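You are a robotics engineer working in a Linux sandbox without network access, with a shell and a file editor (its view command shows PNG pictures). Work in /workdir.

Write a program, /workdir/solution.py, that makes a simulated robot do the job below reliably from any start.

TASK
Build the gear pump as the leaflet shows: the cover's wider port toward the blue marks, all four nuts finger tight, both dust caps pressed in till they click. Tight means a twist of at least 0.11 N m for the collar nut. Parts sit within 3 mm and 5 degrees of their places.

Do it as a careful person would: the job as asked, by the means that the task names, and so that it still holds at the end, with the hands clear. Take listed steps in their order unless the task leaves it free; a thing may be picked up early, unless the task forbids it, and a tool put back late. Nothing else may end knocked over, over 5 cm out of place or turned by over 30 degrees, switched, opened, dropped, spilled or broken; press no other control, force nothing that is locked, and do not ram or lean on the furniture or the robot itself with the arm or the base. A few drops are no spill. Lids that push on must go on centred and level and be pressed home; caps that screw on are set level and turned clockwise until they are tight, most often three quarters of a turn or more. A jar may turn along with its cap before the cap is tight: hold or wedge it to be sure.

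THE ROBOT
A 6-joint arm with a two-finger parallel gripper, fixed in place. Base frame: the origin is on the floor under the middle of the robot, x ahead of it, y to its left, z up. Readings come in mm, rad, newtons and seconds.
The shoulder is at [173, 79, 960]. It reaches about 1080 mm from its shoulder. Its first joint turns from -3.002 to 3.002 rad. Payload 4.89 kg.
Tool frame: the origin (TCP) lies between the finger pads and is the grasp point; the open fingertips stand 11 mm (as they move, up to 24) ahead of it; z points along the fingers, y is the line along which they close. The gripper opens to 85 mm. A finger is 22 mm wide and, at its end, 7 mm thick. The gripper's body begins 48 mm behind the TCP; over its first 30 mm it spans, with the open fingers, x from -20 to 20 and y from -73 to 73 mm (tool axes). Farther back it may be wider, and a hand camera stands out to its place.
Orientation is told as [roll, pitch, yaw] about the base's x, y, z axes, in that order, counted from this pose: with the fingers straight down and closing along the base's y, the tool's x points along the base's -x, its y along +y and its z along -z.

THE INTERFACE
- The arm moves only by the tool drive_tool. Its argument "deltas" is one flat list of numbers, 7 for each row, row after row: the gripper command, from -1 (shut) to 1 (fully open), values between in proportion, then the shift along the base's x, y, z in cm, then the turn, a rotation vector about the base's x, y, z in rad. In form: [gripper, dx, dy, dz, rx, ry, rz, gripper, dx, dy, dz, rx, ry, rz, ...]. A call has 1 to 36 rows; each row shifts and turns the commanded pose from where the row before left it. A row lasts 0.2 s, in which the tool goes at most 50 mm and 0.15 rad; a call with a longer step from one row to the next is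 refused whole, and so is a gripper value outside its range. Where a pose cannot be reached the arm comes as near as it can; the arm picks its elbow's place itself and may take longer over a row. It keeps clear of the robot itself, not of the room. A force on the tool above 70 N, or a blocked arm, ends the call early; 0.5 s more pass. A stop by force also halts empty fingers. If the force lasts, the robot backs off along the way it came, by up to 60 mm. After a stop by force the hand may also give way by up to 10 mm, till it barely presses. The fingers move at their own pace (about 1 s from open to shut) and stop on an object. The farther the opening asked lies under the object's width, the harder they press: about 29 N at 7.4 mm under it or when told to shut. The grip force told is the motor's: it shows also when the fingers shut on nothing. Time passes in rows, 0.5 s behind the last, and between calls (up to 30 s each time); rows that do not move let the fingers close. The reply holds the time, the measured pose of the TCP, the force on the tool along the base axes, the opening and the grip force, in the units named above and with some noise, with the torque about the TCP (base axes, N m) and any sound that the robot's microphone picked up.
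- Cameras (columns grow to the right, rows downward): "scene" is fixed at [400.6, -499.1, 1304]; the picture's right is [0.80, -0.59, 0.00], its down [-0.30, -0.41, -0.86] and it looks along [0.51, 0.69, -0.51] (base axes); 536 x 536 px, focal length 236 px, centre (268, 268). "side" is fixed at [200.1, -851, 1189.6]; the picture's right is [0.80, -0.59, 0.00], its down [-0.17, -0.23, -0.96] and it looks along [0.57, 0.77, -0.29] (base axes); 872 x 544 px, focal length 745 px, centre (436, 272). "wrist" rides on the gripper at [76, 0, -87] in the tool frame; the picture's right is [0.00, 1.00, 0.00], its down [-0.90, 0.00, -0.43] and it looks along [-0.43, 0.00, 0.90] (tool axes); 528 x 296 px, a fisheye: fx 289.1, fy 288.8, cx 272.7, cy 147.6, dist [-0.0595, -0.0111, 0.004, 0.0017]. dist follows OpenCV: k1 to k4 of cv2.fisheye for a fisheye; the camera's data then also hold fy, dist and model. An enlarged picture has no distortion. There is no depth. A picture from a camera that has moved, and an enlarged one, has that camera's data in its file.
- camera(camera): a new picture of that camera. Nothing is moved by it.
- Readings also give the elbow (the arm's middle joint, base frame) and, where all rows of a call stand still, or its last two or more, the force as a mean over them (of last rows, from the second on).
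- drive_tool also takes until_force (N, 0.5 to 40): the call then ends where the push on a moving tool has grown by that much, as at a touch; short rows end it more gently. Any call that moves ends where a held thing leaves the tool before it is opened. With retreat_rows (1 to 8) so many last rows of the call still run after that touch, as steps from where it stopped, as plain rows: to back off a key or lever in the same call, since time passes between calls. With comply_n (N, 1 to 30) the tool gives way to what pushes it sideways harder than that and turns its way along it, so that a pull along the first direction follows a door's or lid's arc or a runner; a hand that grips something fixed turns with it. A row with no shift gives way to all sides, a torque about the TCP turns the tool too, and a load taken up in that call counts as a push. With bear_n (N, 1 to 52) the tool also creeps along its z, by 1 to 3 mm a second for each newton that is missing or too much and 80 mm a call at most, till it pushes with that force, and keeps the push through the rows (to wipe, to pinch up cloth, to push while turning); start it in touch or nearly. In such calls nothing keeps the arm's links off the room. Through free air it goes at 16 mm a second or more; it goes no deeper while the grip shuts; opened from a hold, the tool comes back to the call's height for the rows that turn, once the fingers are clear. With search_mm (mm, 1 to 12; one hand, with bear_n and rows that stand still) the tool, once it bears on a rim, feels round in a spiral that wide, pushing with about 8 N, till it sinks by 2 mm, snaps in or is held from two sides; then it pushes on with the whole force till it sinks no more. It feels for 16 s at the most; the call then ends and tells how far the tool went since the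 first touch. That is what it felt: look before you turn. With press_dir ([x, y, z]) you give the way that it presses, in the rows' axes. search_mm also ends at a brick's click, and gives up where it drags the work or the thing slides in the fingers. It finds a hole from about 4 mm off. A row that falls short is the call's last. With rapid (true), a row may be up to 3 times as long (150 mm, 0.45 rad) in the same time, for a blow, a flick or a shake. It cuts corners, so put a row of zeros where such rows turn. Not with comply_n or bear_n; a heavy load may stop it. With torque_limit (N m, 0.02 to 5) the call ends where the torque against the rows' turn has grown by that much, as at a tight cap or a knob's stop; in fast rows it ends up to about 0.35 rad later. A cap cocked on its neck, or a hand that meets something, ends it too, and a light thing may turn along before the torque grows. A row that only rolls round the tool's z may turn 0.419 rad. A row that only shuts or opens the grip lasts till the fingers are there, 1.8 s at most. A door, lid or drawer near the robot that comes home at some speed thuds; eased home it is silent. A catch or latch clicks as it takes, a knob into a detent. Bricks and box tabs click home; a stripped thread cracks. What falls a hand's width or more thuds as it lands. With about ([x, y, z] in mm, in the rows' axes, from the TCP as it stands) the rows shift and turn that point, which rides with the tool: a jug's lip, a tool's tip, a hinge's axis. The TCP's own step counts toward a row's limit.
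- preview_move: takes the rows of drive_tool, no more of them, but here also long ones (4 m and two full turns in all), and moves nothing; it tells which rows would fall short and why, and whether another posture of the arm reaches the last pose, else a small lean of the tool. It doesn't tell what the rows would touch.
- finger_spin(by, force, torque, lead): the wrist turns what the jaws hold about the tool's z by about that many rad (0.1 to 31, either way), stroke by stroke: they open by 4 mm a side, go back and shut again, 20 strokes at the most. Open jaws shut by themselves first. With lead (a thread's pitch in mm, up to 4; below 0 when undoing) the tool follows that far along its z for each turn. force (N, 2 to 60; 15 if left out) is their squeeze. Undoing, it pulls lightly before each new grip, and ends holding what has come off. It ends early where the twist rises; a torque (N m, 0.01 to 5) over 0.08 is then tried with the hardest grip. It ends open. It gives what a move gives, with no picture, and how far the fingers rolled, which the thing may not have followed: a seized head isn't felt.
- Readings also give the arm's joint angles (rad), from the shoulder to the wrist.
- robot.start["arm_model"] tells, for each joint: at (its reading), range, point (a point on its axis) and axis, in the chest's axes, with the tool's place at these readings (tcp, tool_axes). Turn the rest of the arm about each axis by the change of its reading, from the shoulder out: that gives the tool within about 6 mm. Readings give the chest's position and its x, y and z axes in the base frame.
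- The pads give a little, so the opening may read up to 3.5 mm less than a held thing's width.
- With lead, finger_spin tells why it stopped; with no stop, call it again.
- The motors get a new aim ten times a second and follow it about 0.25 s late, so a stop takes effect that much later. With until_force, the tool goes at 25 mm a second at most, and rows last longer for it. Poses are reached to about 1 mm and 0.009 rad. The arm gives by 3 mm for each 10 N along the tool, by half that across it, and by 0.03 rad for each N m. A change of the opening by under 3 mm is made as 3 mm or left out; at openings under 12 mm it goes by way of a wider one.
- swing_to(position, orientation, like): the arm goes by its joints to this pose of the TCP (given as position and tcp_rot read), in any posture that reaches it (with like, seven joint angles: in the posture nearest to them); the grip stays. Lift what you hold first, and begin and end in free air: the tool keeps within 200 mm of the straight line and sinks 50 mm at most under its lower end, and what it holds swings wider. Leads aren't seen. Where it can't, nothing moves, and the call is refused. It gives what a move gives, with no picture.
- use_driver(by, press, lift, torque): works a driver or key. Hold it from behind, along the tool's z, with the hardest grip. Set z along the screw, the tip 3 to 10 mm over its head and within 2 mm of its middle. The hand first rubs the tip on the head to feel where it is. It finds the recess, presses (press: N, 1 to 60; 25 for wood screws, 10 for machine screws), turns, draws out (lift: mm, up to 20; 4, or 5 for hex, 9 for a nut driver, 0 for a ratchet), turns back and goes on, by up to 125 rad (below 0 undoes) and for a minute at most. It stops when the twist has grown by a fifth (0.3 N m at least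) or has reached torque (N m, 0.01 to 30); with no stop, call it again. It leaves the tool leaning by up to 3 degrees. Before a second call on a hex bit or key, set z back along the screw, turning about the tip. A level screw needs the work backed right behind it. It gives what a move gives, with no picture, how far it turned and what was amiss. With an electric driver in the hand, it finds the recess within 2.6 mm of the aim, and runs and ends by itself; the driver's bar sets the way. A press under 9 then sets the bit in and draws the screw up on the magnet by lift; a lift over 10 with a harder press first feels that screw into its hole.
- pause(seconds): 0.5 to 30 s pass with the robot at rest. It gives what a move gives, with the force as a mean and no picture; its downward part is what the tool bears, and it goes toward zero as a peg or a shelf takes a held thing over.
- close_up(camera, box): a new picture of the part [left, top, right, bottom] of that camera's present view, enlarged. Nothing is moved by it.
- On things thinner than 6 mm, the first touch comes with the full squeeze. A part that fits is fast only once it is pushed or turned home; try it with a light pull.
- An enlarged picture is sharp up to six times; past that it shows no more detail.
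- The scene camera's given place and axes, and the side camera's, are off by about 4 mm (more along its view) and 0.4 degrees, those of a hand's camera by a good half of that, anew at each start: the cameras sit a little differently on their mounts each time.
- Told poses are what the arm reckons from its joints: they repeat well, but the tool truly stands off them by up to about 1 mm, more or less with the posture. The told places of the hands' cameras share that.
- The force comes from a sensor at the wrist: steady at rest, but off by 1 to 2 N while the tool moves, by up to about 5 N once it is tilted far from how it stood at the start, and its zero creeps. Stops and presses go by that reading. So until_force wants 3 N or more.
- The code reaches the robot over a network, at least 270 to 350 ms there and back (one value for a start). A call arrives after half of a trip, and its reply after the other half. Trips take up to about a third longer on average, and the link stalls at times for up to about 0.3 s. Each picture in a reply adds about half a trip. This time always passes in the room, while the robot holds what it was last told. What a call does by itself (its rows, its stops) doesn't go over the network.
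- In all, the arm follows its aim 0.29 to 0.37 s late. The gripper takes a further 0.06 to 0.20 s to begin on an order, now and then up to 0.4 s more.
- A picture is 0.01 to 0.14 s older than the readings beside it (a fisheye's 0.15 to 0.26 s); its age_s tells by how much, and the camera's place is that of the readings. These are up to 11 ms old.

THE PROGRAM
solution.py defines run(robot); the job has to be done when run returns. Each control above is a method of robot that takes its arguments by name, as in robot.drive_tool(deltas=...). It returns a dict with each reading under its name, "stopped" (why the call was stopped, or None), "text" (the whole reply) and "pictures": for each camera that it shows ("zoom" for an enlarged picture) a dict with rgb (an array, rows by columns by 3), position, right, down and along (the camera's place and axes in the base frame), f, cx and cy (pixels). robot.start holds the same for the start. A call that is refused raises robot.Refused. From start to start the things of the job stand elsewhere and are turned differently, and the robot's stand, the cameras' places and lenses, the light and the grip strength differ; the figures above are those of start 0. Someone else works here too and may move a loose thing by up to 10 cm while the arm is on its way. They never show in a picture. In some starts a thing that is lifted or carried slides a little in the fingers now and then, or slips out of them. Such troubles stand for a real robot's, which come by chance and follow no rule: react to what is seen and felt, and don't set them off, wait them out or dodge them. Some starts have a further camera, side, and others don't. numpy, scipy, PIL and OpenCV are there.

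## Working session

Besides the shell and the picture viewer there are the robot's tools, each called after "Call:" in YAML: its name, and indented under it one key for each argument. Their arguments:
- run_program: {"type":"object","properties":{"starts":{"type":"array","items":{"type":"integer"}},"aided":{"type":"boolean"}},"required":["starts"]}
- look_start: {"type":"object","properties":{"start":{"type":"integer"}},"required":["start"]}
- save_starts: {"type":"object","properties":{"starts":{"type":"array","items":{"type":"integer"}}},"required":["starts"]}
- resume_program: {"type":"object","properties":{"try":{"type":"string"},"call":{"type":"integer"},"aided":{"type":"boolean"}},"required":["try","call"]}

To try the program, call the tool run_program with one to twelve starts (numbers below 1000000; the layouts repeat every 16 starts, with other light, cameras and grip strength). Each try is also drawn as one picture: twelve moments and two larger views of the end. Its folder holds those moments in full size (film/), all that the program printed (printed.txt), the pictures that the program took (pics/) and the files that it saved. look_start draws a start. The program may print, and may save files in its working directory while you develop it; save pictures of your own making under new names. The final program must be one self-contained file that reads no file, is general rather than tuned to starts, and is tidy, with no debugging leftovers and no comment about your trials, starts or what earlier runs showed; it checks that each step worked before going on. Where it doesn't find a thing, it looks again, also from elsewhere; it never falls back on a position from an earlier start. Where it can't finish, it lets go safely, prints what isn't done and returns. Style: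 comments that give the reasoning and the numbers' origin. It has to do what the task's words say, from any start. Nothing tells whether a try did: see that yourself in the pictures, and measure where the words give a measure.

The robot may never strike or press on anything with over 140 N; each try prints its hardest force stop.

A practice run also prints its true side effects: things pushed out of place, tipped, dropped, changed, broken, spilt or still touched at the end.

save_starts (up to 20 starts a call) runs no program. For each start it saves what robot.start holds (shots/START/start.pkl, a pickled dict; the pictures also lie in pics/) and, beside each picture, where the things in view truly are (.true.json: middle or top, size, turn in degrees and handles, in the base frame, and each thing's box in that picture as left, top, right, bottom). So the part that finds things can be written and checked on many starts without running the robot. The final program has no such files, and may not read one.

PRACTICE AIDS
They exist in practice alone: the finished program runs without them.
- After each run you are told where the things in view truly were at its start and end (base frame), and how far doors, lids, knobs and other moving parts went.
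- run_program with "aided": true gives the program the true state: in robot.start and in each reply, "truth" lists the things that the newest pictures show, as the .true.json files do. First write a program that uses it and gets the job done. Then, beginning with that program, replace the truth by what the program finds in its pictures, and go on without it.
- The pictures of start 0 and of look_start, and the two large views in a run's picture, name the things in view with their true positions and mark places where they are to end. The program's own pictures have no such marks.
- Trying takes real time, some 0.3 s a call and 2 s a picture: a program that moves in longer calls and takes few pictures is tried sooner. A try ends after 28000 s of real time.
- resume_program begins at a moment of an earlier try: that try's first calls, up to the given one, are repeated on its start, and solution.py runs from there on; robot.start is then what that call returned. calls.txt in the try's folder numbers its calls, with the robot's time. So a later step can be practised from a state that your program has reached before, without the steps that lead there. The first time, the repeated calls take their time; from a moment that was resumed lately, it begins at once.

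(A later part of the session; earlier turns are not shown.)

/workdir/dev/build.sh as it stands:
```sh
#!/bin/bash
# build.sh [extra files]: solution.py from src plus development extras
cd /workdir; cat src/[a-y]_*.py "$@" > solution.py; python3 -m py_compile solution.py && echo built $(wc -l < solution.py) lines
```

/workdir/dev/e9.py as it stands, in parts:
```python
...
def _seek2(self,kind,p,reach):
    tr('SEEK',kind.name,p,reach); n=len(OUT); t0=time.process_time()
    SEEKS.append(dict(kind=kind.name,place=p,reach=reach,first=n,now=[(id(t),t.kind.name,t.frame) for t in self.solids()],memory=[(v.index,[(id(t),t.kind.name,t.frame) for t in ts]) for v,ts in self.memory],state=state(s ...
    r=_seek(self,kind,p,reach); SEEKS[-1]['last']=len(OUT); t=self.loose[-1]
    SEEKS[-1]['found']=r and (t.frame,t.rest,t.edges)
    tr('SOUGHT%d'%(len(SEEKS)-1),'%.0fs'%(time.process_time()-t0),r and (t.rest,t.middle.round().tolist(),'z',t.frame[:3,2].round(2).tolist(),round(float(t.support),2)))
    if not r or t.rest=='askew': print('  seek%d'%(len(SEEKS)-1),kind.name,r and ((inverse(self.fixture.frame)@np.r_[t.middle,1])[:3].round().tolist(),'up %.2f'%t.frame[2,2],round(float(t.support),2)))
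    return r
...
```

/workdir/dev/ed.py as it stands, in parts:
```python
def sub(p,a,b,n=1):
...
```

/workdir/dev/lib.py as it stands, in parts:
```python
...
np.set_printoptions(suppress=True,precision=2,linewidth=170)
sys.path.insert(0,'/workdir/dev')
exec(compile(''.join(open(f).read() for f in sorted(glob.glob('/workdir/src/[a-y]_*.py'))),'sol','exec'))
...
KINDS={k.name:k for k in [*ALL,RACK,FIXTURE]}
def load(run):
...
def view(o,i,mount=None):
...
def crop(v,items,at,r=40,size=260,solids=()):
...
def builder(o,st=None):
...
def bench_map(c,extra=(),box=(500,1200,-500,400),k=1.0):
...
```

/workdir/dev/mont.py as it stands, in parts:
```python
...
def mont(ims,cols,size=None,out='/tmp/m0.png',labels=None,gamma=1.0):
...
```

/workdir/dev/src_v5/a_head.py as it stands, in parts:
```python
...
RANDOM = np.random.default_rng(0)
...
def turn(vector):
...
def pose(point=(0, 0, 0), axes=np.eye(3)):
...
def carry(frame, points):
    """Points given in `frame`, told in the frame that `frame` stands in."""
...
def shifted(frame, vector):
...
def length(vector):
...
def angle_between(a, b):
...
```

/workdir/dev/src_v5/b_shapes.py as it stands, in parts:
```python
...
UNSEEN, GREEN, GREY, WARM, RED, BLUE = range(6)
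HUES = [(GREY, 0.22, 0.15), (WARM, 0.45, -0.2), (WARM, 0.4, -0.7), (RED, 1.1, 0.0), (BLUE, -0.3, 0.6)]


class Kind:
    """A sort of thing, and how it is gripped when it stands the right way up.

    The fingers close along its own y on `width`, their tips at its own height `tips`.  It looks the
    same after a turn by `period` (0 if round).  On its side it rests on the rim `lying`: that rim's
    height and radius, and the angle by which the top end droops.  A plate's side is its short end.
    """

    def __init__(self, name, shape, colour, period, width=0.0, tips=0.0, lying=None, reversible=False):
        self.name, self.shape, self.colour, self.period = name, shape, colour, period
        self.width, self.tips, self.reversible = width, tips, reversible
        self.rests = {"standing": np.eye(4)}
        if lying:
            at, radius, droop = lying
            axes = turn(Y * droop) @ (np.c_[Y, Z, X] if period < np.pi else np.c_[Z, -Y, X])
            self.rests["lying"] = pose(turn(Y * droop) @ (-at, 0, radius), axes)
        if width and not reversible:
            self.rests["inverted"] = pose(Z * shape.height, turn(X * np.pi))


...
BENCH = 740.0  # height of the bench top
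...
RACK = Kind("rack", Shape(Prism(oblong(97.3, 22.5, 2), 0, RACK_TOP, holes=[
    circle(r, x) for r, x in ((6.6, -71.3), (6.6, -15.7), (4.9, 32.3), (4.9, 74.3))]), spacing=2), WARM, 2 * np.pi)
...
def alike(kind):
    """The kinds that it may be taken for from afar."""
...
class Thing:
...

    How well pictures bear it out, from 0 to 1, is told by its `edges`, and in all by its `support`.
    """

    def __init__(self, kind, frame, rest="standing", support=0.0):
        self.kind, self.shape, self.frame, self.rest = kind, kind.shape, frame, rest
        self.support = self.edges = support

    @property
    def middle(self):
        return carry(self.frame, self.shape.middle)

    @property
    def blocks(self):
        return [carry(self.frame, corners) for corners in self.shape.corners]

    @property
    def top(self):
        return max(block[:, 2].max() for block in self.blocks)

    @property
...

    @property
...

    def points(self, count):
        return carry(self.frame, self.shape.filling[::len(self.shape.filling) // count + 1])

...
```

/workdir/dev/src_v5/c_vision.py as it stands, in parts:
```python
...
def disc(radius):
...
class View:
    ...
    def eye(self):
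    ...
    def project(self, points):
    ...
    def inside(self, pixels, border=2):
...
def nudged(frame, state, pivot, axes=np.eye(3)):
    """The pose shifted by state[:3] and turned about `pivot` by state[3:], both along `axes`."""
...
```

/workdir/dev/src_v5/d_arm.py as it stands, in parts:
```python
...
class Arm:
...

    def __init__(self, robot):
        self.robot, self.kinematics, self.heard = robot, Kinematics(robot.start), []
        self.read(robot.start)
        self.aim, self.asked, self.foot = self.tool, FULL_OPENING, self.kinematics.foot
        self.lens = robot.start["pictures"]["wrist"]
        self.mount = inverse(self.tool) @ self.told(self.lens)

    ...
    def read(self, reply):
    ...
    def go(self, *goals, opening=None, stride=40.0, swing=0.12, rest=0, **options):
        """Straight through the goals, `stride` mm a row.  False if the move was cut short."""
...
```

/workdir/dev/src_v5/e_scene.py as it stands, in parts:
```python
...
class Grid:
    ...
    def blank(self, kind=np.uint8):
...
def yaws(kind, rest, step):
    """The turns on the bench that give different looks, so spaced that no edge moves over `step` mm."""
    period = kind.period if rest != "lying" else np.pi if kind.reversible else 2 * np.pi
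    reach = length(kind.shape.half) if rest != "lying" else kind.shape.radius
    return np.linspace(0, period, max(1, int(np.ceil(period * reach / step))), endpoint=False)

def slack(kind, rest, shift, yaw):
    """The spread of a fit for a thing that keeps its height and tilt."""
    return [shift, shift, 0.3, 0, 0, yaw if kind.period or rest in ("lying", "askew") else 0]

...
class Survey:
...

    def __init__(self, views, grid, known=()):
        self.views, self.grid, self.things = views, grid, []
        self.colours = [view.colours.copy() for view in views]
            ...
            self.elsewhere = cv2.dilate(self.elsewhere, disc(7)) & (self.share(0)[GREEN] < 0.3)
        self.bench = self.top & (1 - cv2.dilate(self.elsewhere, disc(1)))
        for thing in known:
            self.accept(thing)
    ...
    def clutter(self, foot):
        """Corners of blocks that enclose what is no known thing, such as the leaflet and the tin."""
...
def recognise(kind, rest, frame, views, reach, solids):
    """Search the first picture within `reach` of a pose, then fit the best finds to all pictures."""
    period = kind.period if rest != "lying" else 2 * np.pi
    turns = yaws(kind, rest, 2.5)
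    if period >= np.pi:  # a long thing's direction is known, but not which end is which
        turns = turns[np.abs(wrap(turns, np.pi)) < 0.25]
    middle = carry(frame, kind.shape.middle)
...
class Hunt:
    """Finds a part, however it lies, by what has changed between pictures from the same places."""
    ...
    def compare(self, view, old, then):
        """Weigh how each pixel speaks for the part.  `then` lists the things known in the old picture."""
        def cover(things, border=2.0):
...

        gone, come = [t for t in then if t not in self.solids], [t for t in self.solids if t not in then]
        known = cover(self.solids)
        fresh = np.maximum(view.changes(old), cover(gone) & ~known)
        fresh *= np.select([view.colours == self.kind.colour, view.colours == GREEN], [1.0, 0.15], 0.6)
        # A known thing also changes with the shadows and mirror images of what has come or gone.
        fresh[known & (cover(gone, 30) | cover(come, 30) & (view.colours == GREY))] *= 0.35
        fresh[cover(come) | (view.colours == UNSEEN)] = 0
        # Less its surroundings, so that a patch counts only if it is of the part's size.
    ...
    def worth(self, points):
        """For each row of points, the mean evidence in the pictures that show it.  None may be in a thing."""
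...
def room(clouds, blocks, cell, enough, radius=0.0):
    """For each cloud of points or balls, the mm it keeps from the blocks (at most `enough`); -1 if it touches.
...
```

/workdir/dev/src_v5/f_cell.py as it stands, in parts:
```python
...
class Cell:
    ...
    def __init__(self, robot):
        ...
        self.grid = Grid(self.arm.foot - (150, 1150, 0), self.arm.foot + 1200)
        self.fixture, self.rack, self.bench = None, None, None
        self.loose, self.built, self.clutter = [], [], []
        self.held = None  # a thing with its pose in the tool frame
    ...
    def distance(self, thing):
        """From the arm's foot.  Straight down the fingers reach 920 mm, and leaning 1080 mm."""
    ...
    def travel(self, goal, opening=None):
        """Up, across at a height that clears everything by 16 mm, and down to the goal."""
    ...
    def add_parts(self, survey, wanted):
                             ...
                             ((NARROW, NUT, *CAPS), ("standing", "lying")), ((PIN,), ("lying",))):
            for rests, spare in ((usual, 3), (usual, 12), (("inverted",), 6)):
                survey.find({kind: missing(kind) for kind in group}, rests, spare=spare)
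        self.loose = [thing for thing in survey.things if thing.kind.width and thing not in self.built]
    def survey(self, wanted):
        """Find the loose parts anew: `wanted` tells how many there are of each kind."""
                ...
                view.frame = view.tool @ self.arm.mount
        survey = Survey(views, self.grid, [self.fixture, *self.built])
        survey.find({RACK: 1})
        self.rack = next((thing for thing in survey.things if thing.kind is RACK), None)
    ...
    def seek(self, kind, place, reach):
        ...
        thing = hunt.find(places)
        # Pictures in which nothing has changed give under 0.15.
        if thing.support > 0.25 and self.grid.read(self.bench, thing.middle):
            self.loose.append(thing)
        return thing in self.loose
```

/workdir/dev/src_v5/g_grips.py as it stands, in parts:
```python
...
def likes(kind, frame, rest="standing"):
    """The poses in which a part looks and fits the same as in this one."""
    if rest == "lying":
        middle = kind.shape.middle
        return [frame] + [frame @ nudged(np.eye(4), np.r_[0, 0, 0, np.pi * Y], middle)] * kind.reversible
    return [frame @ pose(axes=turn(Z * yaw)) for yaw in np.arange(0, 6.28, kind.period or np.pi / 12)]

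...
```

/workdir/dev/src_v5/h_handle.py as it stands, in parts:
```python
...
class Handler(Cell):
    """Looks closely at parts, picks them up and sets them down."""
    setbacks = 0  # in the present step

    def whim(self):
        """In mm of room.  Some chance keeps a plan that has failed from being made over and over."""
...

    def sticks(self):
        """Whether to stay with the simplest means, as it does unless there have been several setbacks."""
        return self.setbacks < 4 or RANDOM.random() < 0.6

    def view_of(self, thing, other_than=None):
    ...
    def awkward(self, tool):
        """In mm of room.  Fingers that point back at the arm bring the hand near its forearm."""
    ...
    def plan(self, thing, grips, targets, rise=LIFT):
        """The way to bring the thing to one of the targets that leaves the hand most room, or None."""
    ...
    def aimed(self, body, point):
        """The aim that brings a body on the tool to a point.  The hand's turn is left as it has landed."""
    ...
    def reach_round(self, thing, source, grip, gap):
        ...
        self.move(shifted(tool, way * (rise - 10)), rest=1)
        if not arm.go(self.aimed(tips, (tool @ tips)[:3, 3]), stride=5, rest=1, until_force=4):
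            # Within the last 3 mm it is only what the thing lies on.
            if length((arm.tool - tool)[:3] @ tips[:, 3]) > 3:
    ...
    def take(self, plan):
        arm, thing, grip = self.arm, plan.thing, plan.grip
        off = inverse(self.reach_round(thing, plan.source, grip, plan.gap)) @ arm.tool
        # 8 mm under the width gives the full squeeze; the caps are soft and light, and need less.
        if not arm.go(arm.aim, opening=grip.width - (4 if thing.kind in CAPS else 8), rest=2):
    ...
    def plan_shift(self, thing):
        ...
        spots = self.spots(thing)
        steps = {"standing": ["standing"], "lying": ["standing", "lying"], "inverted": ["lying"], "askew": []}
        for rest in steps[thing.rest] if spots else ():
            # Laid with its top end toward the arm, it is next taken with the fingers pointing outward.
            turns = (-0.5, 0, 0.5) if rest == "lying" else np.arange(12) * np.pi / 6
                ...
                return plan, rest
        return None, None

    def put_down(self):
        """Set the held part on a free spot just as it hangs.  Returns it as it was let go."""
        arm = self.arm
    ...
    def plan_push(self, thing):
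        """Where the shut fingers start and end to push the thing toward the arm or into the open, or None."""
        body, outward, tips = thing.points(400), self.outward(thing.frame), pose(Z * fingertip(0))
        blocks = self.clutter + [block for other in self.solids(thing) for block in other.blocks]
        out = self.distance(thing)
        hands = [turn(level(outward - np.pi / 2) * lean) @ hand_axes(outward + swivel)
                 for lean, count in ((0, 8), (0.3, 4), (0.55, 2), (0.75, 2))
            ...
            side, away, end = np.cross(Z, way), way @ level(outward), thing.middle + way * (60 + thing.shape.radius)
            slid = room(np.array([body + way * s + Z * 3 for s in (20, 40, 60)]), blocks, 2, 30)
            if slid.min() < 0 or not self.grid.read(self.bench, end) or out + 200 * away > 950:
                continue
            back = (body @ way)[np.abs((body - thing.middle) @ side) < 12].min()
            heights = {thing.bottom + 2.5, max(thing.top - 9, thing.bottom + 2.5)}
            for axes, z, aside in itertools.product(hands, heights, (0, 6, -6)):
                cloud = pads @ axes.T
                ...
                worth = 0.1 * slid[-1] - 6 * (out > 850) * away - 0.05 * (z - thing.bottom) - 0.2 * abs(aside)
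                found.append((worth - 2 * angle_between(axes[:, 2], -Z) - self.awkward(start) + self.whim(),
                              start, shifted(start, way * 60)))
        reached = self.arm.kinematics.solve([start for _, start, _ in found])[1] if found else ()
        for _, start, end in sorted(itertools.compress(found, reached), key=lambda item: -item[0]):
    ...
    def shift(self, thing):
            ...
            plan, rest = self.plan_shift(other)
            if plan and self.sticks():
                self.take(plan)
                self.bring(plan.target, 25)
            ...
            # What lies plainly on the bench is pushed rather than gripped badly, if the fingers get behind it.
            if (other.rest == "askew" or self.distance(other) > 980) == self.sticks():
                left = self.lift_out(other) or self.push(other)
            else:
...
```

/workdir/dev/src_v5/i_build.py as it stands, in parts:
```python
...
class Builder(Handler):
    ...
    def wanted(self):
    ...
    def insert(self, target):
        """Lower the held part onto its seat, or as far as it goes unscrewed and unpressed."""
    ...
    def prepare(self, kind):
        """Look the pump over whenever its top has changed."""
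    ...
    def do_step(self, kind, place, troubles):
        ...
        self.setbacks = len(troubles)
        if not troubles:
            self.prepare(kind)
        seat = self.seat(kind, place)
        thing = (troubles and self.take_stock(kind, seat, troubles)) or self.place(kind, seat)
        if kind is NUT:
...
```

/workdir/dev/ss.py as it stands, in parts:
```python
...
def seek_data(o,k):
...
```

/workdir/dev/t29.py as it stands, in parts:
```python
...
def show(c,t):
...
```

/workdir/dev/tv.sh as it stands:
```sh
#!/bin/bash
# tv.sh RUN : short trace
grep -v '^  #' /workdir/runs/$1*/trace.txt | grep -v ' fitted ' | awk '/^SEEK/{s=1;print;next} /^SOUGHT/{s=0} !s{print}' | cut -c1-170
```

View /tmp/m0.png

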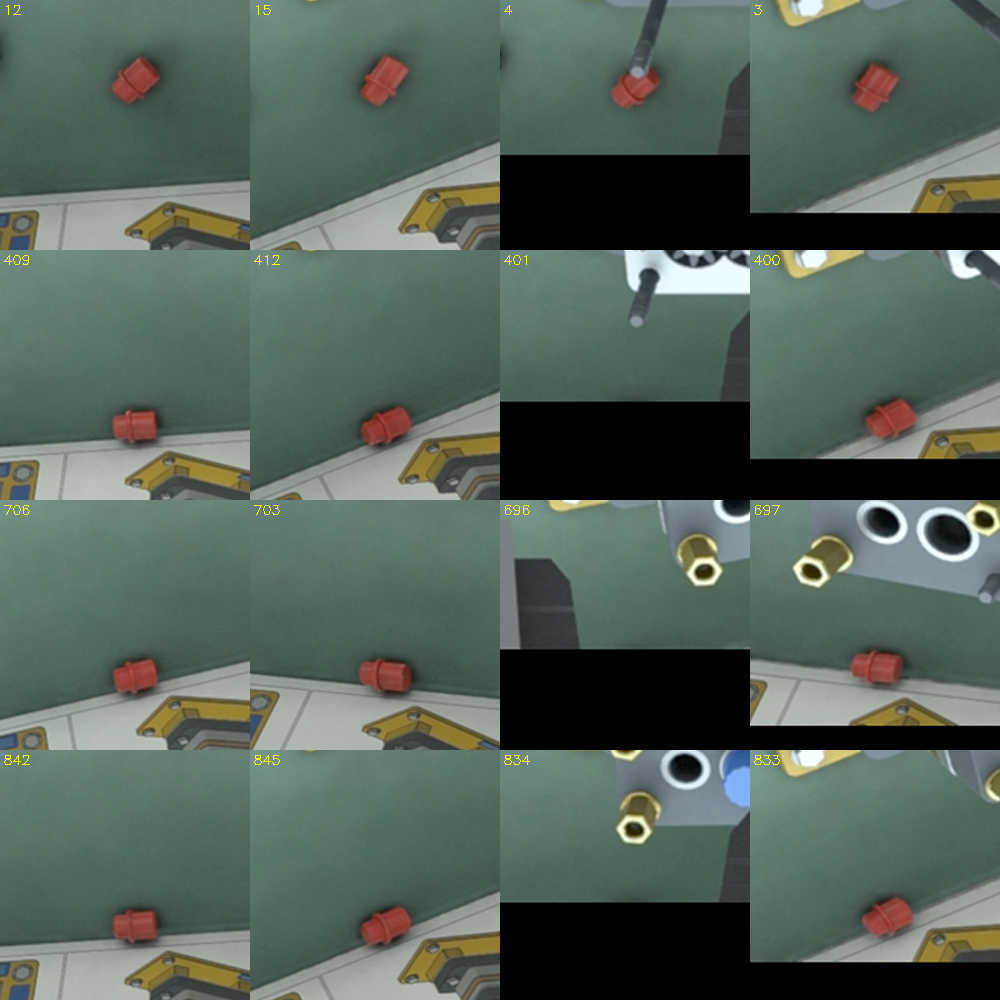

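```bash
cd /workdir && python3 dev/t27.py 028_start26:26,27 028_start29:0,3,8,10 2>&1 | tail; dev/tv.sh 028_start29 | head -70
```

```text
26 26 narrow 5 t 1 3 5 guess [1017. -270.  744.] 0.09 -> standing [1016.5 -269.7  744.8] [0. 0. 1.] fill 0.09 e 0.00 s 0.00
26 27 narrow 19 t 4 11 9 guess [1020. -269.  744.] 0.10 -> askew [1022.4 -268.5  745.9] [ 0.04  0.05 -1.  ] fill 0.10 e 0.00 s 0.01
29 0 dowel  19 t 4 10 15 guess [792.  -9. 792.] 0.29 -> askew [791.8  -8.  791.3] [-0.01  1.   -0.03] fill 0.28 e 0.49 s 0.37
29 3 dowel  19 t 5 11 13 guess [787. -10. 792.] 0.33 -> askew [786.8  -8.7 791.4] [-0.01  1.    0.04] fill 0.32 e 0.51 s 0.40
29 8 dowel  9 t 2 5 10 guess [ 666. -463.  797.] 0.21 -> standing [ 665.7 -462.3  770.6] [0. 0. 1.] fill 0.08 e 0.64 s 0.23
29 10 dowel  12 t 3 7 10 guess [ 726. -153.  745.] 0.02 -> standing [ 722.5 -142.5  770.5] [0. 0. 1.] fill -0.02 e 0.10 s 0.00
SURVEY
SURVEYED missing []
STEP 0 dowel pin
 fit0 look dowel pin standing s 0.86 like 0.80 at [ 775.9 -243.3  775.8] d [0.3 0.5 0. ]
 plan dowel pin 0.2s ('cost 0.0 gap 5.0 w 8.0 z', [0.0, 0.0, -1.0], 'swivel 0.04 -0.05', 'to', [780.0, 37.0, 772.0])
 fit1 reach_round dowel pin s 0.96 d(tool) [-0.16  0.31 -0.01] r [0 0 0]
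TROUBLE a move ended early: INJ
STEP 0 dowel pin
 fit2 on_seat dowel pin s 0.32 d [-0.1 -0.   7.2] r [-1  1  0]
SEEK dowel pin [787.09 -14.69 906.46] 170
SOUGHT0 21s ('askew', [792.0, -8.0, 791.0], 'z', [-0.01, 1.0, -0.03], 0.38)
 plan_any dowel pin 2.6s ('cost 0.0 gap 2.0 w 8.0 z', [0.0, -0.0, -1.0])
 fit3 reach_round dowel pin s 0.43 d(tool) [ 1.01 -0.25  0.  ] r [ 0  0 -2]
TROUBLE the dowel pin did not come up: stopped in row 3: the held thing left the tool; the commanded pose is now the measured one
STEP 0 dowel pin
 fit4 on_seat dowel pin s 0.31 d [ 0.  -0.1 10.5] r [-2  1  0]
SEEK dowel pin [791.44  -8.41 805.63] 170
SOUGHT1 26s ('askew', [792.0, -8.0, 791.0], 'z', [0.01, 1.0, -0.02], 0.39)
 plan_any dowel pin 3.9s ('cost 0.0 gap 4.0 w 8.0 z', [-0.0, -0.0, -1.0])
 fit5 reach_round dowel pin s 0.42 d(tool) [ 0.05 -0.47  0.03] r [  0   0 -11]
TROUBLE the fingers closed to 0.0 mm, not on the dowel pin
STEP 0 dowel pin
 fit6 on_seat dowel pin s 0.31 d [ 0.1 -0.   5.5] r [ 1 -3  0]
SEEK dowel pin [792.17  -7.96 791.23] 170
SOUGHT2 28s ('askew', [792.0, -8.0, 791.0], 'z', [0.01, 1.0, -0.01], 0.36)
 plan_any dowel pin 3.7s ('cost 0.0 gap 4.0 w 8.0 z', [-0.0, 0.0, -1.0])
 fit7 reach_round dowel pin s 0.44 d(tool) [0.69 0.1  0.01] r [ 0  0 -5]
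TROUBLE the fingers closed to 0.0 mm, not on the dowel pin
STEP 0 dowel pin
 fit8 on_seat dowel pin s 0.37 d [-0.  -0.1 10.8] r [-4  2  0]
SURVEY
SURVEYED missing ['dowel pin']
SEEK dowel pin [792.24  -8.38 791.28] 170
SOUGHT3 23s ('askew', [787.0, -9.0, 791.0], 'z', [0.01, -1.0, -0.04], 0.4)
 plan_any dowel pin 2.3s ('cost 1.1 gap 4.0 w 8.0 z', [0.0, 0.0, -1.0])
 fit9 reach_round dowel pin s 0.55 d(tool) [ 0.89 -0.15  0.02] r [ 0  0 16]
TROUBLE the fingers closed to 0.0 mm, not on the dowel pin
STEP 0 dowel pin
 fit10 on_seat dowel pin s 0.31 d [-0.   0.   5.2] r [ 0 -1  0]
SEEK dowel pin [786.82  -8.73 791.39] 170
SOUGHT4 27s ('askew', [790.0, -8.0, 791.0], 'z', [-0.02, -1.0, 0.03], 0.4)
 plan_any dowel pin 2.8s ('cost 1.1 gap 4.0 w 8.0 z', [0.0, -0.0, -1.0])
 fit11 reach_round dowel pin s 0.52 d(tool) [0.04 0.56 0.02] r [0 0 1]
TROUBLE the fingers closed to 0.0 mm, not on the dowel pin
STEP 0 dowel pin
 fit12 on_seat dowel pin s 0.32 d [-0.  -0.1 10.6] r [-1  3  0]
SEEK dowel pin [789.59  -8.38 791.15] 170
SOUGHT5 24s ('askew', [793.0, -9.0, 791.0], 'z', [0.01, 1.0, -0.01], 0.37)
 plan_any dowel pin 2.2s None
 plan_push dowel pin 0.4s ([769.0, -1.0, 814.0], [0.0, 0.0, -1.0], [60.0, -3.0, 0.0])
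SEEK dowel pin [792.84  -8.55 790.99] 170
SOUGHT6 26s ('lying', [853.0, -58.0, 744.0], 'z', [0.0, 1.0, 0.0], 0.43)
 fit13 look dowel pin lying s 0.63 like 0.63 at [853.7 -57.9 744.3] d [0.3 0.3 0. ]
 plan dowel pin 0.3s ('cost 6.7 gap 2.5 w 7.9 z', [0.0, -0.71, -0.7], 'swivel 1.73 -2.07', 'to', [690.0, 284.0, 740.0])
 fit14 reach_round dowel pin s 0.78 d(tool) [ 0.04  0.17 -0.06] r [32  0 32]
TROUBLE a move ended early: INJ
STEP 0 dowel pin
SEEK dowel pin [853.73 -58.15 832.79] 170
SOUGHT7 27s ('lying', [853.0, -87.0, 744.0], 'z', [0.03, -1.0, 0.0], 0.48)
 fit15 look dowel pin lying s 0.91 like 1.00 at [852.2 -87.4 743.9] d [-1.1 -0.8  0. ]
 plan dowel pin 0.2s ('cost 5.2 gap 2.5 w 7.9 z', [0.0, -0.83, -0.56], 'swivel -1.43 0.00', 'to', [630.0, 322.0, 740.0])
 fit16 reach_round dowel pin s 0.64 d(tool) [-0.33  0.25 -0.23] r [-9  0 13]
 fit17 check_held dowel pin s 0.92 d(tool) [ 0.05 -0.03 -0.42] r [ 0  1 -3]
 fit18 look dowel pin standing s 0.86 like 0.80 at [ 786.2 -283.9  775.8] d [0.1 0.6 0. ]
 plan dowel pin 0.1s ('cost 0.0 gap 5.0 w 8.0 z', [0.0, 0.0, -1.0], 'swivel -1.48 -0.05', 'to', [780.0, 37.0, 772.0])
 plan dowel pin 4.2s None
 plan_push dowel pin 0.0s None
 plan_any dowel pin 8.9s ('cost 1.0 gap 4.0 w 7.9 z', [0.0, 0.0, -1.0])
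 fit19 reach_round dowel pin s 0.96 d(tool) [-0.07  0.05 -0.01] r [0 0 0]
SEEK dowel pin [ 665.67 -461.9   770.71] 170
```

View /tmp/m0.png

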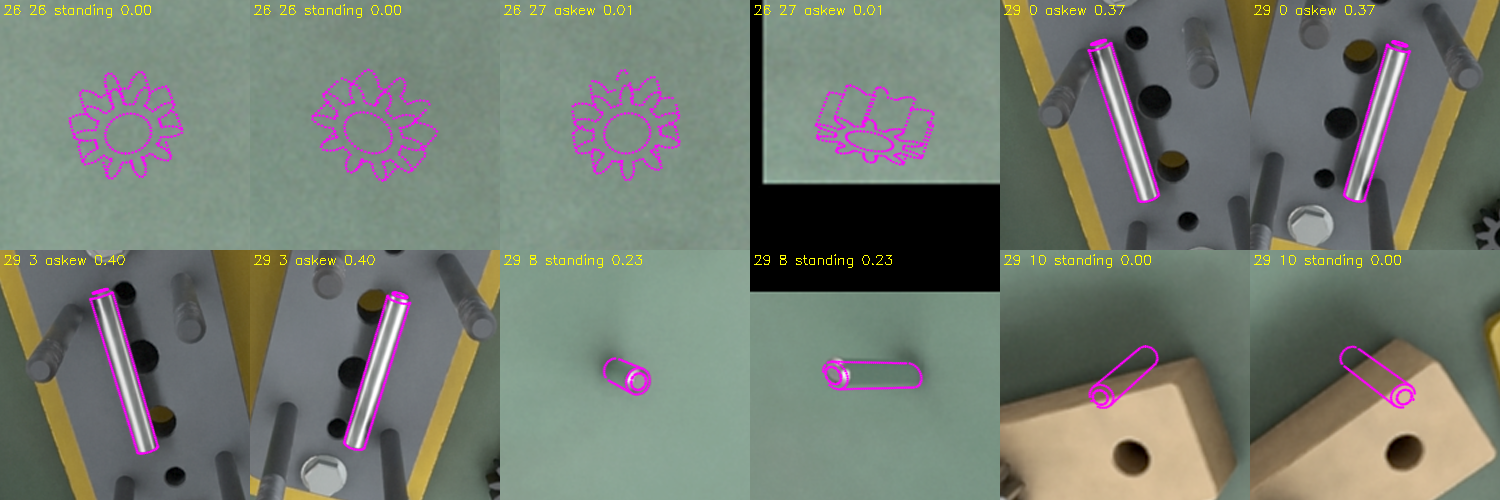

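```bash
cd /workdir && grep -A7 -E ' fit(3|5|7|9) reach_round' runs/028_start29/trace.txt | cut -c1-230; python3 - <<'EOF'
import sys; sys.path.insert(0,'dev')
from lib import *
o=load('028_start29'); print(o['fixture'])
EOF
```

```text
 fit3 reach_round dowel pin s 0.43 d(tool) [ 1.01 -0.25  0.  ] r [ 0  0 -2]
  #105 t277 drive_ 2  p [791.5  -9.4 836. ] d [-0.6 -0.5 -0. ] r [-2 -2 -1] F [-0.4  0.2  0.7] T [-0.04 -0.09  0.01] w 12.0 0.0  
  #106 t279 drive_ 6 {'until_force': 4} p [791.8  -9.3 812.8] d [-0.2 -0.4 -0.1] r [-2 -2 -1] F [-0.3  0.1  0.2] T [-0.01 -0.04 -0.01] w 12.0 0.1  
  #107 t281 drive_ 3  p [791.7  -9.1 813.2] d [-0.3 -0.2  0.3] r [-2 -2 -1] F [-0.3  0.5  1.8] T [-0.05 -0.07 -0.01] w 7.6 29.6  
  #108 t282 drive_ 13 {'until_force': 15} p [791.4  -8.7 827. ] d [ -0.6   0.2 -61.9] r [-2 -2 -1] F [-0.2  0.5  0.1] T [-0.07 -0.03 -0.01] w 0.0 24.1 stopped in row 3: the held thing left the tool; th 
TROUBLE the dowel pin did not come up: stopped in row 3: the held thing left the tool; the commanded pose is now the measured one
STEP 0 dowel pin
  #109 t285 drive_ 6 {'until_force': 20} p [791.2  -8.6 857.1] d [-0.1  0.1  0.1] r [0 0 0] F [-0.2  0.5 -0.1] T [-0.08 -0.02  0.01] w 0.0 24.7  
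--
 fit5 reach_round dowel pin s 0.42 d(tool) [ 0.05 -0.47  0.03] r [  0   0 -11]
  #151 t409 drive_ 2  p [792.1  -8.5 835.4] d [ 0.4 -0.6 -0. ] r [-2  2 -8] F [-0.2  0.2  0.6] T [-0.02 -0.04  0.  ] w 16.1 0.0  
  #152 t412 drive_ 6 {'until_force': 4} p [791.6  -8.4 813.2] d [-0.1 -0.5  0.4] r [-2  2  1] F [-0.2  0.2  0.5] T [-0.01 -0.02  0.01] w 16.1 0.0  
  #153 t414 drive_ 3  p [791.5  -8.5 817.4] d [-0.2 -0.6  4.6] r [-2  0  1] F [-1.9  0.4  8.3] T [ 0.01 -0.02  0.  ] w 0.0 19.9  
  #154 t416 drive_ 3  p [791.5  -8.5 817.6] d [-0.2 -0.6  4.8] r [-2  2  1] F [-0.4  0.1 -0.2] T [-0.02 -0.07  0.02] w 16.1 0.1  
TROUBLE the fingers closed to 0.0 mm, not on the dowel pin
STEP 0 dowel pin
  #155 t418 drive_ 6 {'until_force': 20} p [791.5  -8.4 842.8] d [-0.1  0.1 -4.8] r [0 0 0] F [-0.2  0.2 -0.5] T [-0.02 -0.06  0.01] w 16.1 0.0  
--
 fit7 reach_round dowel pin s 0.44 d(tool) [0.69 0.1  0.01] r [ 0  0 -5]
  #197 t543 drive_ 2  p [792.5  -8.7 835.3] d [0.3 0.4 0. ] r [-2  1  3] F [0.1 0.4 0.6] T [-0.05  0.02  0.02] w 16.1 0.0  
  #198 t545 drive_ 6 {'until_force': 4} p [792.1  -8.8 813. ] d [-0.1  0.2  0.2] r [-2  1  1] F [-0.6  0.2  0.9] T [-0.04 -0.11 -0.01] w 16.1 0.0  
  #199 t548 drive_ 3  p [792.6  -9.  817.4] d [ 0.4 -0.   4.6] r [-2 -1  1] F [0.1 0.7 8.2] T [-0.05  0.03 -0.02] w 0.0 19.7  
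  #200 t550 drive_ 3  p [792.4  -8.9 816.7] d [0.2 0.1 3.9] r [-2  1  1] F [-0.2  0.1 -0.1] T [-0.03 -0.02 -0.01] w 16.1 0.1  
TROUBLE the fingers closed to 0.0 mm, not on the dowel pin
STEP 0 dowel pin
  #201 t552 drive_ 6 {'until_force': 20} p [791.9  -8.7 842.4] d [-0.5  0.2 -4.3] r [0 0 0] F [-0.5  0.7 -0.5] T [-0.1  -0.08 -0.04] w 16.1 0.1  
--
 fit9 reach_round dowel pin s 0.55 d(tool) [ 0.89 -0.15  0.02] r [ 0  0 16]
  #273 t750 drive_ 2  p [786.9  -5.7 836.1] d [ 0.2 -0.2 -0. ] r [0 2 5] F [-0.4  0.7  0.1] T [-0.1  -0.08 -0.02] w 16.1 0.1  
  #274 t752 drive_ 6 {'until_force': 4} p [786.9  -5.6 813.7] d [ 0.1 -0.1 -0.3] r [0 2 5] F [-0.2  0.7  0.3] T [-0.1  -0.03  0.  ] w 16.1 0.0  
  #275 t755 drive_ 3  p [787.4  -5.8 817.4] d [ 0.6 -0.3  3.4] r [ 0 -2 -4] F [-1.3  0.7  7. ] T [-0.06 -0.14 -0.02] w 0.0 19.6  
  #276 t757 drive_ 3  p [787.3  -5.8 817.7] d [ 0.5 -0.3  3.7] r [ 0  2 -4] F [-0.4  0.2  0. ] T [-0.03 -0.06 -0.01] w 16.1 0.0  
TROUBLE the fingers closed to 0.0 mm, not on the dowel pin
STEP 0 dowel pin
  #277 t759 drive_ 6 {'until_force': 20} p [787.   -5.8 844. ] d [-0.4  0.  -3.7] r [ 0 -2  0] F [ 0.   0.7 -0.4] T [-0.1  -0.02 -0.05] w 16.1 0.1  
[[  0.    -1.     0.   779.99]
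 [  1.     0.     0.     0.65]
 [  0.     0.     1.   786.39]
 [  0.     0.     0.     1.  ]]
```

```bash
cd /workdir && cat > dev/t52.py <<'EOF'
from ss import *
o=load(sys.argv[1]); s,now,out=seek_data(o,int(sys.argv[2])); kind=KINDS[s['kind']]; at=np.array([float(x) for x in sys.argv[3:6]])
h=Hunt(kind,now); ims=[];lab=[]
print([(t.kind.name,t.middle.round()) for t in now if length(t.middle-at)<150])
for v,old,then in out:
    h.compare(v,old,then)
    if v.inside(v.project(at),10):
        print([(t.kind.name,t in now) for t in then if length(t.middle-at)<150])
        rgb=v.rgb; ims.append(crop(v,[],at,60,250)); ims.append(crop(old,[],at,60,250)); v.rgb=np.dstack([np.clip((h.evidence[-1]+0.3)*200,0,255).astype(np.uint8)]*3); ims.append(crop(v,[],at,60,250)); v.rgb=rgb; lab+=[str(v.index),'old','ev']
print(h.worth(at[None,None]))
mont(ims[:18],6,labels=lab[:18])
EOF
python3 dev/t52.py 028_start26 27 822 -270 783
```

```text
[('rack', array([ 860., -204.,  759.]))]
[('rack', False), ('idler gear', False), ('dowel pin', False), ('dowel pin', False)]
[('rack', False), ('idler gear', False), ('dowel pin', False), ('dowel pin', False)]
[('rack', False), ('idler gear', False), ('dowel pin', False), ('dowel pin', False)]
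[('rack', False), ('idler gear', False), ('dowel pin', False), ('dowel pin', False)]
[[-0.]]
```

View /tmp/m0.png

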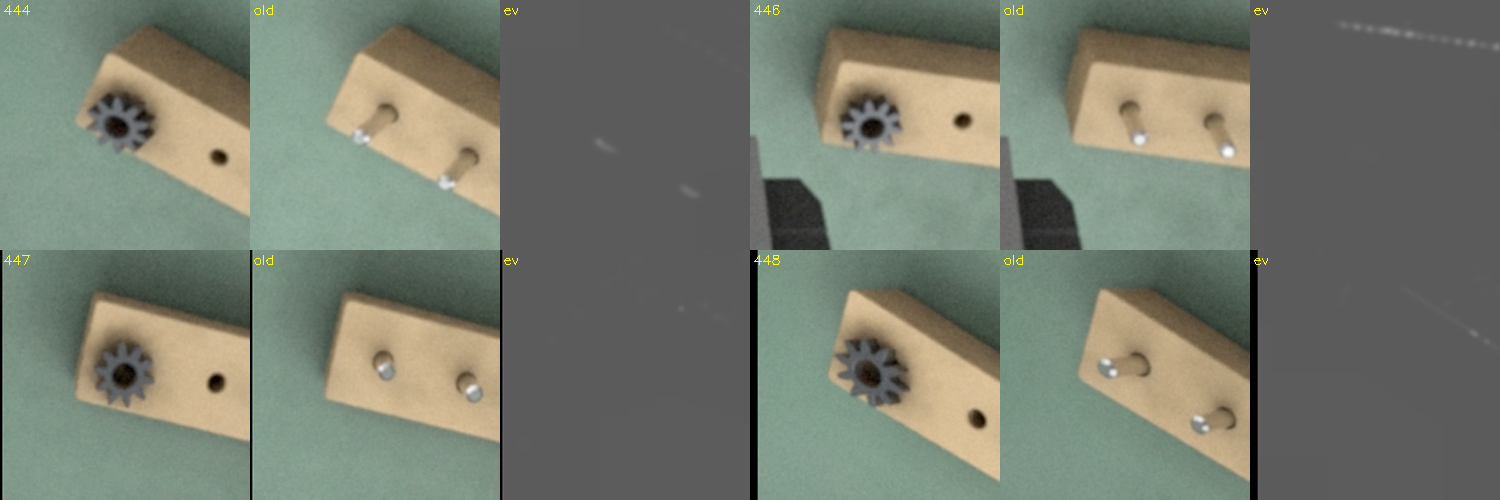

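```bash
cd /workdir && cat dev/ed.py && cat > /tmp/e1.py <<'EOF'
import sys; sys.path.insert(0,'/workdir/dev')
from ed import *
# edgewise rest
sub('b_shapes','''    height and radius, and the angle by which the top end droops.  A plate's side is its short end.
''','''    height and radius, and the angle by which the top end droops.  A plate's side is its short end;
    on its long one it rests "edgewise".
''')
sub('b_shapes','''            self.rests["lying"] = pose(turn(Y * droop) @ (-at, 0, radius), axes)
''','''            self.rests["lying"] = pose(turn(Y * droop) @ (-at, 0, radius), axes)
            if period >= np.pi:
                self.rests["edgewise"] = pose((-at, 0, shape.half[1]), np.c_[Y, Z, X])
''')
sub('b_shapes','''class Kind:
''','''UPRIGHT = ("standing", "inverted")


class Kind:
''')
sub('b_shapes','''(BLUE, -0.3, 0.6)]


UPRIGHT''','''(BLUE, -0.3, 0.6)]
UPRIGHT''')
sub('b_shapes','''UPRIGHT = ("standing", "inverted")
''','''UPRIGHT, SIDEWAYS = ("standing", "inverted"), ("lying", "edgewise")  # the ways to rest on the bench
''')
sub('b_shapes','''    def points(self, count):
''','''    @property
    def on_edge(self):
        """Whether it is a flat thing that stands on its rim."""
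        return self.shape.height < self.shape.half.min() and abs(self.frame[2, 2]) < 0.2 and self.on_bench

    def among(self, things):
        """Whether one of the things is this one, seen anew.  Surveys agree to 3 mm."""
        return any(other.kind in alike(self.kind) and length(other.middle - self.middle) < 5 for other in things)

    def points(self, count):
''')
sub('e_scene','''    period = kind.period if rest != "lying" else np.pi if kind.reversible else 2 * np.pi
    reach = length(kind.shape.half) if rest != "lying" else kind.shape.radius
''','''    period = kind.period if rest in UPRIGHT else np.pi if kind.reversible else 2 * np.pi
    reach = length(kind.shape.half) if rest in UPRIGHT else kind.shape.radius
''')
sub('e_scene','''yaw if kind.period or rest in ("lying", "askew") else 0]''','''yaw if kind.period or rest not in UPRIGHT else 0]''')
sub('e_scene','''    period = kind.period if rest != "lying" else 2 * np.pi
    turns = yaws(kind, rest, 2.5)
    if period >= np.pi:  # a long thing's direction is known, but not which end is which
''','''    turns = yaws(kind, rest, 2.5)
    if kind.period >= np.pi or rest in SIDEWAYS:  # a long thing's direction is known, but not which end is which
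''')
sub('e_scene','''        gone, come = [t for t in then if t not in self.solids], [t for t in self.solids if t not in then]
''','''        gone, come = [t for t in then if not t.among(self.solids)], [t for t in self.solids if not t.among(then)]
''')
sub('e_scene','''    def __init__(self, views, grid, known=()):
''','''    def __init__(self, views, grid, known=(), bench=0):
''')
sub('e_scene','''        self.bench = self.top & (1 - cv2.dilate(self.elsewhere, disc(1)))
''','''        # A part that has rolled against the leaflet merges with it, but lies on what was `bench` before.
        self.bench = self.top & (1 - cv2.dilate(self.elsewhere, disc(1))) | bench
''')
sub('f_cell','''        self.fixture, self.rack, self.bench = None, None, None
''','''        self.fixture, self.rack, self.bench = None, None, self.grid.blank()
''')
sub('f_cell','''[self.fixture, *self.built])
''','''[self.fixture, *self.built], self.bench)
''')
sub('f_cell','''            for rests, spare in ((usual, 3), (usual, 12), (("inverted",), 6)):
''','''            unusual = [rest for rest in ("inverted", *SIDEWAYS) if rest not in usual]
            for rests, spare in ((usual, 3), (usual, 12), (unusual, 6)):
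''')
sub('f_cell','''        # Pictures in which nothing has changed give under 0.15.
        if thing.support > 0.25 and self.grid.read(self.bench, thing.middle):
''','''        # Pictures in which nothing has changed give under 0.15.  What rests plainly gets a close look yet.
        if thing.support > (0.25 if thing.rest == "askew" else 0.18) and self.grid.read(self.bench, thing.middle):
''')
sub('g_grips','''    if rest == "lying":
        middle = kind.shape.middle
        return [frame] + [frame @ nudged(np.eye(4), np.r_[0, 0, 0, np.pi * Y], middle)] * kind.reversible
''','''    if rest in SIDEWAYS:
        return [frame] + [nudged(frame, np.r_[0, 0, 0, np.pi * Z], carry(frame, kind.shape.middle))] * kind.reversible
''')
sub('h_handle','''    setbacks = 0  # in the present step
''','''
    def __init__(self, robot):
        super().__init__(robot)
        self.setbacks, self.tried = 0, []  # in the present step: how many, and the things that the hand went for
''')
sub('h_handle','''    def sticks(self):
        """Whether to stay with the simplest means, as it does unless there have been several setbacks."""
        return self.setbacks < 4 or RANDOM.random() < 0.6
''','''    def sticks(self, thing):
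        """Whether to stay with the simplest means, as it does unless the thing is still there after two tries."""
        return sum(length(other.middle - thing.middle) < 15 for other in self.tried) < 2 or RANDOM.random() < 0.5
''')
sub('h_handle','''        if not arm.go(self.aimed(tips, (tool @ tips)[:3, 3]), stride=5, rest=1, until_force=4):
''','''        # A fallen part may lie a little lower than it looks, and a plain wall may as well be taken deeper.
        deeper = way * 2 * (thing.rest == "askew" and len(thing.shape.prisms) == 1)
        if not arm.go(self.aimed(tips, (tool @ tips)[:3, 3] - deeper), stride=5, rest=1, until_force=4):
''')
sub('h_handle','''        arm, thing, grip = self.arm, plan.thing, plan.grip
''','''        arm, thing, grip = self.arm, plan.thing, plan.grip
        self.tried.append(thing)
''')
sub('h_handle','''        steps = {"standing": ["standing"], "lying": ["standing", "lying"], "inverted": ["lying"], "askew": []}
        for rest in steps[thing.rest] if spots else ():
''','''        steps = {"standing": ["standing"], "lying": ["standing", "lying"], "inverted": ["lying"]}
        for rest in steps.get(thing.rest, ()) if spots else ():
''')
sub('h_handle','''        """Where the shut fingers start and end to push the thing toward the arm or into the open, or None."""
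''','''        """Where the shut fingers start and end to push the thing toward the arm or into the open, or None.

        A flat thing that stands on edge is pushed at its top, so that it tips over onto its underside.
        """
''')
sub('h_handle','''            slid = room(np.array([body + way * s + Z * 3 for s in (20, 40, 60)]), blocks, 2, 30)
''','''            slides = np.linspace(20, max(60, thing.top - BENCH), 3)
            slid = room(np.array([body + way * s + Z * 3 for s in slides]), blocks, 2, 30)
''')
sub('h_handle','''            heights = {thing.bottom + 2.5, max(thing.top - 9, thing.bottom + 2.5)}
''','''            heights = {thing.top - 9} if thing.on_edge else {thing.bottom + 2.5, max(thing.top - 9, thing.bottom + 2.5)}
            facing = -way @ thing.frame[:3, 2]
            tipping = thing.on_edge * max(facing, -facing * (1 if thing.kind.reversible else 0.4))
''')
sub('h_handle','''                found.append((worth - 2 * angle_between(axes[:, 2], -Z) - self.awkward(start) + self.whim(),
                              start, shifted(start, way * 60)))
''','''                worth += 30 * tipping - 2 * angle_between(axes[:, 2], -Z) - self.awkward(start) + self.whim()
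                found.append((worth, start, shifted(start, way * 60)))
''')
sub('h_handle','''            return None
        self.travel(shifted(start, Z * 40), opening=0)
''','''            return None
        self.tried.append(thing)
        self.travel(shifted(start, Z * 40), opening=0)
''')
sub('h_handle','''            if plan and self.sticks():
''','''            if plan and self.sticks(other):
''')
sub('h_handle','''            if (other.rest == "askew" or self.distance(other) > 980) == self.sticks():
''','''            if (other.rest == "askew" and not other.on_edge or self.distance(other) > 980) == self.sticks(other):
''')
sub('i_build','''            if plan and self.sticks():
''','''            if plan and self.sticks(thing):
''')
sub('i_build','''        if not troubles:
            self.prepare(kind)
''','''        if not troubles:
            self.tried.clear()
            self.prepare(kind)
''')
EOF
python3 /tmp/e1.py && sed -i 's/t=self.loose\[-1\]$/t=self.loose[-1] if r else None/' dev/x_dbg.py && grep -n 'self.loose\[-1\]' dev/x_dbg.py; awk 'length>120{print FILENAME": "FNR}' src/*.py; sed -n '/^class Kind/,/^# All sizes/p' src/b_shapes.py; grep -n '"lying"' src/*.py | cut -c1-170
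```

```text
def sub(p,a,b,n=1):
    p='/workdir/src/'+p+'.py'; s=open(p).read(); assert s.count(a)>=1,(p,a); open(p,'w').write(s.replace(a,b) if n==0 else s.replace(a,b,n))
def between(p,a,b,new):
    p='/workdir/src/'+p+'.py'; s=open(p).read(); i=s.index(a); j=s.index(b,i) if b else len(s); open(p,'w').write(s[:i]+new+s[j:])
class Kind:
    """A sort of thing, and how it is gripped when it stands the right way up.

    The fingers close along its own y on `width`, their tips at its own height `tips`.  It looks the
    same after a turn by `period` (0 if round).  On its side it rests on the rim `lying`: that rim's
    height and radius, and the angle by which the top end droops.  A plate's side is its short end;
    on its long one it rests "edgewise".
    """

    def __init__(self, name, shape, colour, period, width=0.0, tips=0.0, lying=None, reversible=False):
        self.name, self.shape, self.colour, self.period = name, shape, colour, period
        self.width, self.tips, self.reversible = width, tips, reversible
        self.rests = {"standing": np.eye(4)}
        if lying:
            at, radius, droop = lying
            axes = turn(Y * droop) @ (np.c_[Y, Z, X] if period < np.pi else np.c_[Z, -Y, X])
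            self.rests["lying"] = pose(turn(Y * droop) @ (-at, 0, radius), axes)
            if period >= np.pi:
                self.rests["edgewise"] = pose((-at, 0, shape.half[1]), np.c_[Y, Z, X])
        if width and not reversible:
            self.rests["inverted"] = pose(Z * shape.height, turn(X * np.pi))


# All sizes were measured on enlarged pictures of the parts, rectified onto their faces.  The pump's
src/b_shapes.py:161:UPRIGHT, SIDEWAYS = ("standing", "inverted"), ("lying", "edgewise")  # the ways to rest on the bench
src/b_shapes.py:180:            self.rests["lying"] = pose(turn(Y * droop) @ (-at, 0, radius), axes)
src/e_scene.py:316:                  for rest in kind.rests for yaw in np.arange(0, 3, 0.45 if rest == "lying" or kind in PLATES else 3)]
src/f_cell.py:187:        for group, usual in ((PLATES, ("standing",)), (SHAFTS, ("standing", "lying")),
src/f_cell.py:188:                             ((NARROW, NUT, *CAPS), ("standing", "lying")), ((PIN,), ("lying",))):
src/h_handle.py:214:        steps = {"standing": ["standing"], "lying": ["standing", "lying"], "inverted": ["lying"]}
src/h_handle.py:217:            turns = (-0.5, 0, 0.5) if rest == "lying" else np.arange(12) * np.pi / 6
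```

```bash
cd /workdir && sed -i 's/t=self.loose\[-1\]$/t=self.loose[-1] if r else None/' dev/e9.py && grep -c 'if r else None' dev/e9.py; (python3 dev/t29.py 028_start26:27,13 028_start29:8 > /tmp/a.txt 2>&1 &) ; python3 - <<'EOF'
import sys; sys.path.insert(0,'dev')
from lib import *
o=load('028_start16'); print([(i,s['kind'],s['reach']) for i,s in enumerate(o['seeks']) if s['kind'] in('red cap',)])
EOF
python3 dev/t29.py 028_start16:15,26,36 2>&1 | tail -12; sleep 20; cat /tmp/a.txt
```

```text
1
[(34, 'red cap', 600), (35, 'red cap', 600), (36, 'red cap', 600), (37, 'red cap', 600), (38, 'red cap', 600), (39, 'red cap', 600), (40, 'red cap', 600), (41, 'red cap', 600), (42, 'red cap', 600), (43, 'red cap', 600), (44, 'red cap', 600), (45, 'red cap', 600), (46, 'red cap', 600)]
16 15 0.65 cover edgewise [619.  31. 769.] r 559 shift None 0.2s
   any (np.float64(23.7), 4, array([ 0.,  0., -1.]), array([ 0.58, -4.01, -1.1 ]), np.float64(1.5)) 3.0s
   push (array([-29.38,  -1.57,  19.9 ]), array([ 0.,  0., -1.]), array([59.91,  3.21,  0.  ])) 0.2s
16 26 0.57 cover edgewise [726.  54. 769.] r 668 shift None 0.2s
   any (np.float64(23.7), 4, array([ 0.,  0., -1.]), array([  0.35,  -2.02, -13.6 ]), np.float64(1.4)) 2.1s
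   push (array([29.37,  2.32, 19.9 ]), array([ 0.,  0., -1.]), array([-59.81,  -4.73,   0.  ])) 0.2s
16 36 0.51 red cap lying [ 992. -120.  749.] r 939 shift None 4.5s
   any None 2.5s
   push None 0.0s
26 27 0.19 narrow gear askew [ 818. -271.  785.] r 805 shift None 0.2s
   any (np.float64(28.8), 4, array([-0.07, -0.09, -0.99]), array([ 1.46, -1.29, -1.05]), np.float64(0.8)) 4.4s
   push (array([27.55, 23.38,  0.95]), array([ 0.,  0., -1.]), array([-45.74, -38.83,   0.  ])) 0.4s
26 13 0.57 centre plate askew [808. 278. 783.] r 798 shift None 0.2s
   any (np.float64(57.8), 4, array([-0., -0., -1.]), array([  0.08,  -0.09, -15.66]), np.float64(0.5)) 5.7s
   push (array([-21.38,  17.49,  34.86]), array([ 0.,  0., -1.]), array([ 46.44, -37.99,   0.  ])) 1.0s
29 8 0.26 dowel pin standing [ 666. -462.  771.] r 762 shift ('standing', array([ 0.,  0., -1.]), np.float64(0.03628048780487525)) 0.7s
   any (np.float64(8.0), 4, array([ 0.,  0., -1.]), array([ -0.19,   0.19, -29.25]), np.float64(0.0)) 23.1s
   push (array([ 16.02, -12.22, -28.  ]), array([ 0.,  0., -1.]), array([-47.7 ,  36.39,   0.  ])) 0.7s
```

```bash
cd /workdir && cat > /tmp/e2.py <<'EOF'
import sys; sys.path.insert(0,'/workdir/dev')
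from ed import *
sub('e_scene','''        # A known thing also changes with the shadows and mirror images of what has come or gone.
        fresh[known & (cover(gone, 30) | cover(come, 30) & (view.colours == GREY))] *= 0.35
''','''        # A known thing also changes with the shadows and mirror images of what has come or gone,
        # but the rack's wood never turns grey, red or blue by them.
        known &= ~(cover(t for t in self.solids if t.kind is RACK) & np.isin(view.colours, (GREY, RED, BLUE)))
        fresh[known & (cover(gone, 30) | cover(come, 30) & (view.colours == GREY))] *= 0.35
''')
sub('f_cell','''            self.loose.append(thing)
        return thing in self.loose
''','''            self.loose.append(thing)
            # A survey that missed it has taken it for clutter.
            self.clutter = [block for block in self.clutter
                            if length((block.mean(axis=0) - thing.middle)[:2]) > 6 + thing.shape.radius / 3]
        return thing in self.loose
''')
EOF
python3 /tmp/e2.py; (python3 dev/t29.py 028_start26:27,26 > /tmp/a.txt 2>&1 &) ; cat > dev/t53.py <<'EOF'
from t29 import *
o=load('028_start16'); c=builder(o,o['states'][9]); c.arm.mount=o['mount']
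vs=[view(o,i) for i in range(830,848)]
c.overview=lambda: vs; c.built=builder(o).built; c.memory=[1]
c.survey(c.wanted()); print([(t.kind.name,t.rest,t.middle.round(),round(t.support,2)) for t in c.loose], c.arm.foot)
for t in c.loose: show(c,t)
cv2.imwrite('/tmp/m0.png',bench_map(c,[t.points(100) for t in c.loose],(850,1200,-300,100),2.5)[...,::-1])
EOF
python3 dev/t53.py; cat /tmp/a.txt
```

```text
[('red cap', 'lying', array([ 992., -120.,  749.]), np.float64(0.52))] [ 60.1   -0.01 740.  ]
red cap lying [ 992. -120.  749.] r 939 shift None 3.9s
   any (np.float64(22.2), 4, array([ 0.31, -0.09, -0.95]), array([-9.91, -0.75, -1.08]), np.float64(2.9)) 3.3s
   push None 5.1s
```

```bash
cd /workdir && sleep 45; cat /tmp/a.txt; awk 'length>120{print FILENAME": "FNR}' src/*.py; cp -r src dev/src_v6; dev/build.sh dev/x_dbg.py dev/inj.py dev/e9.py
```

```text
26 27 0.47 narrow gear askew [ 821. -271.  782.] r 808 shift None 0.2s
   any (np.float64(28.8), 4, array([ 0.  ,  0.01, -1.  ]), array([ 5.91, -1.48, -3.01]), np.float64(0.1)) 7.7s
   push (array([27.53, 23.41, -3.5 ]), array([ 0.,  0., -1.]), array([-45.71, -38.87,   0.  ])) 0.7s
26 26 0.44 narrow gear askew [ 820. -271.  781.] r 807 shift None 0.2s
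   any (np.float64(28.9), 4, array([-0., -0., -1.]), array([ 5.71, -1.48, -1.26]), np.float64(0.7)) 3.9s
   push None 12.0s
built 2196 lines
```

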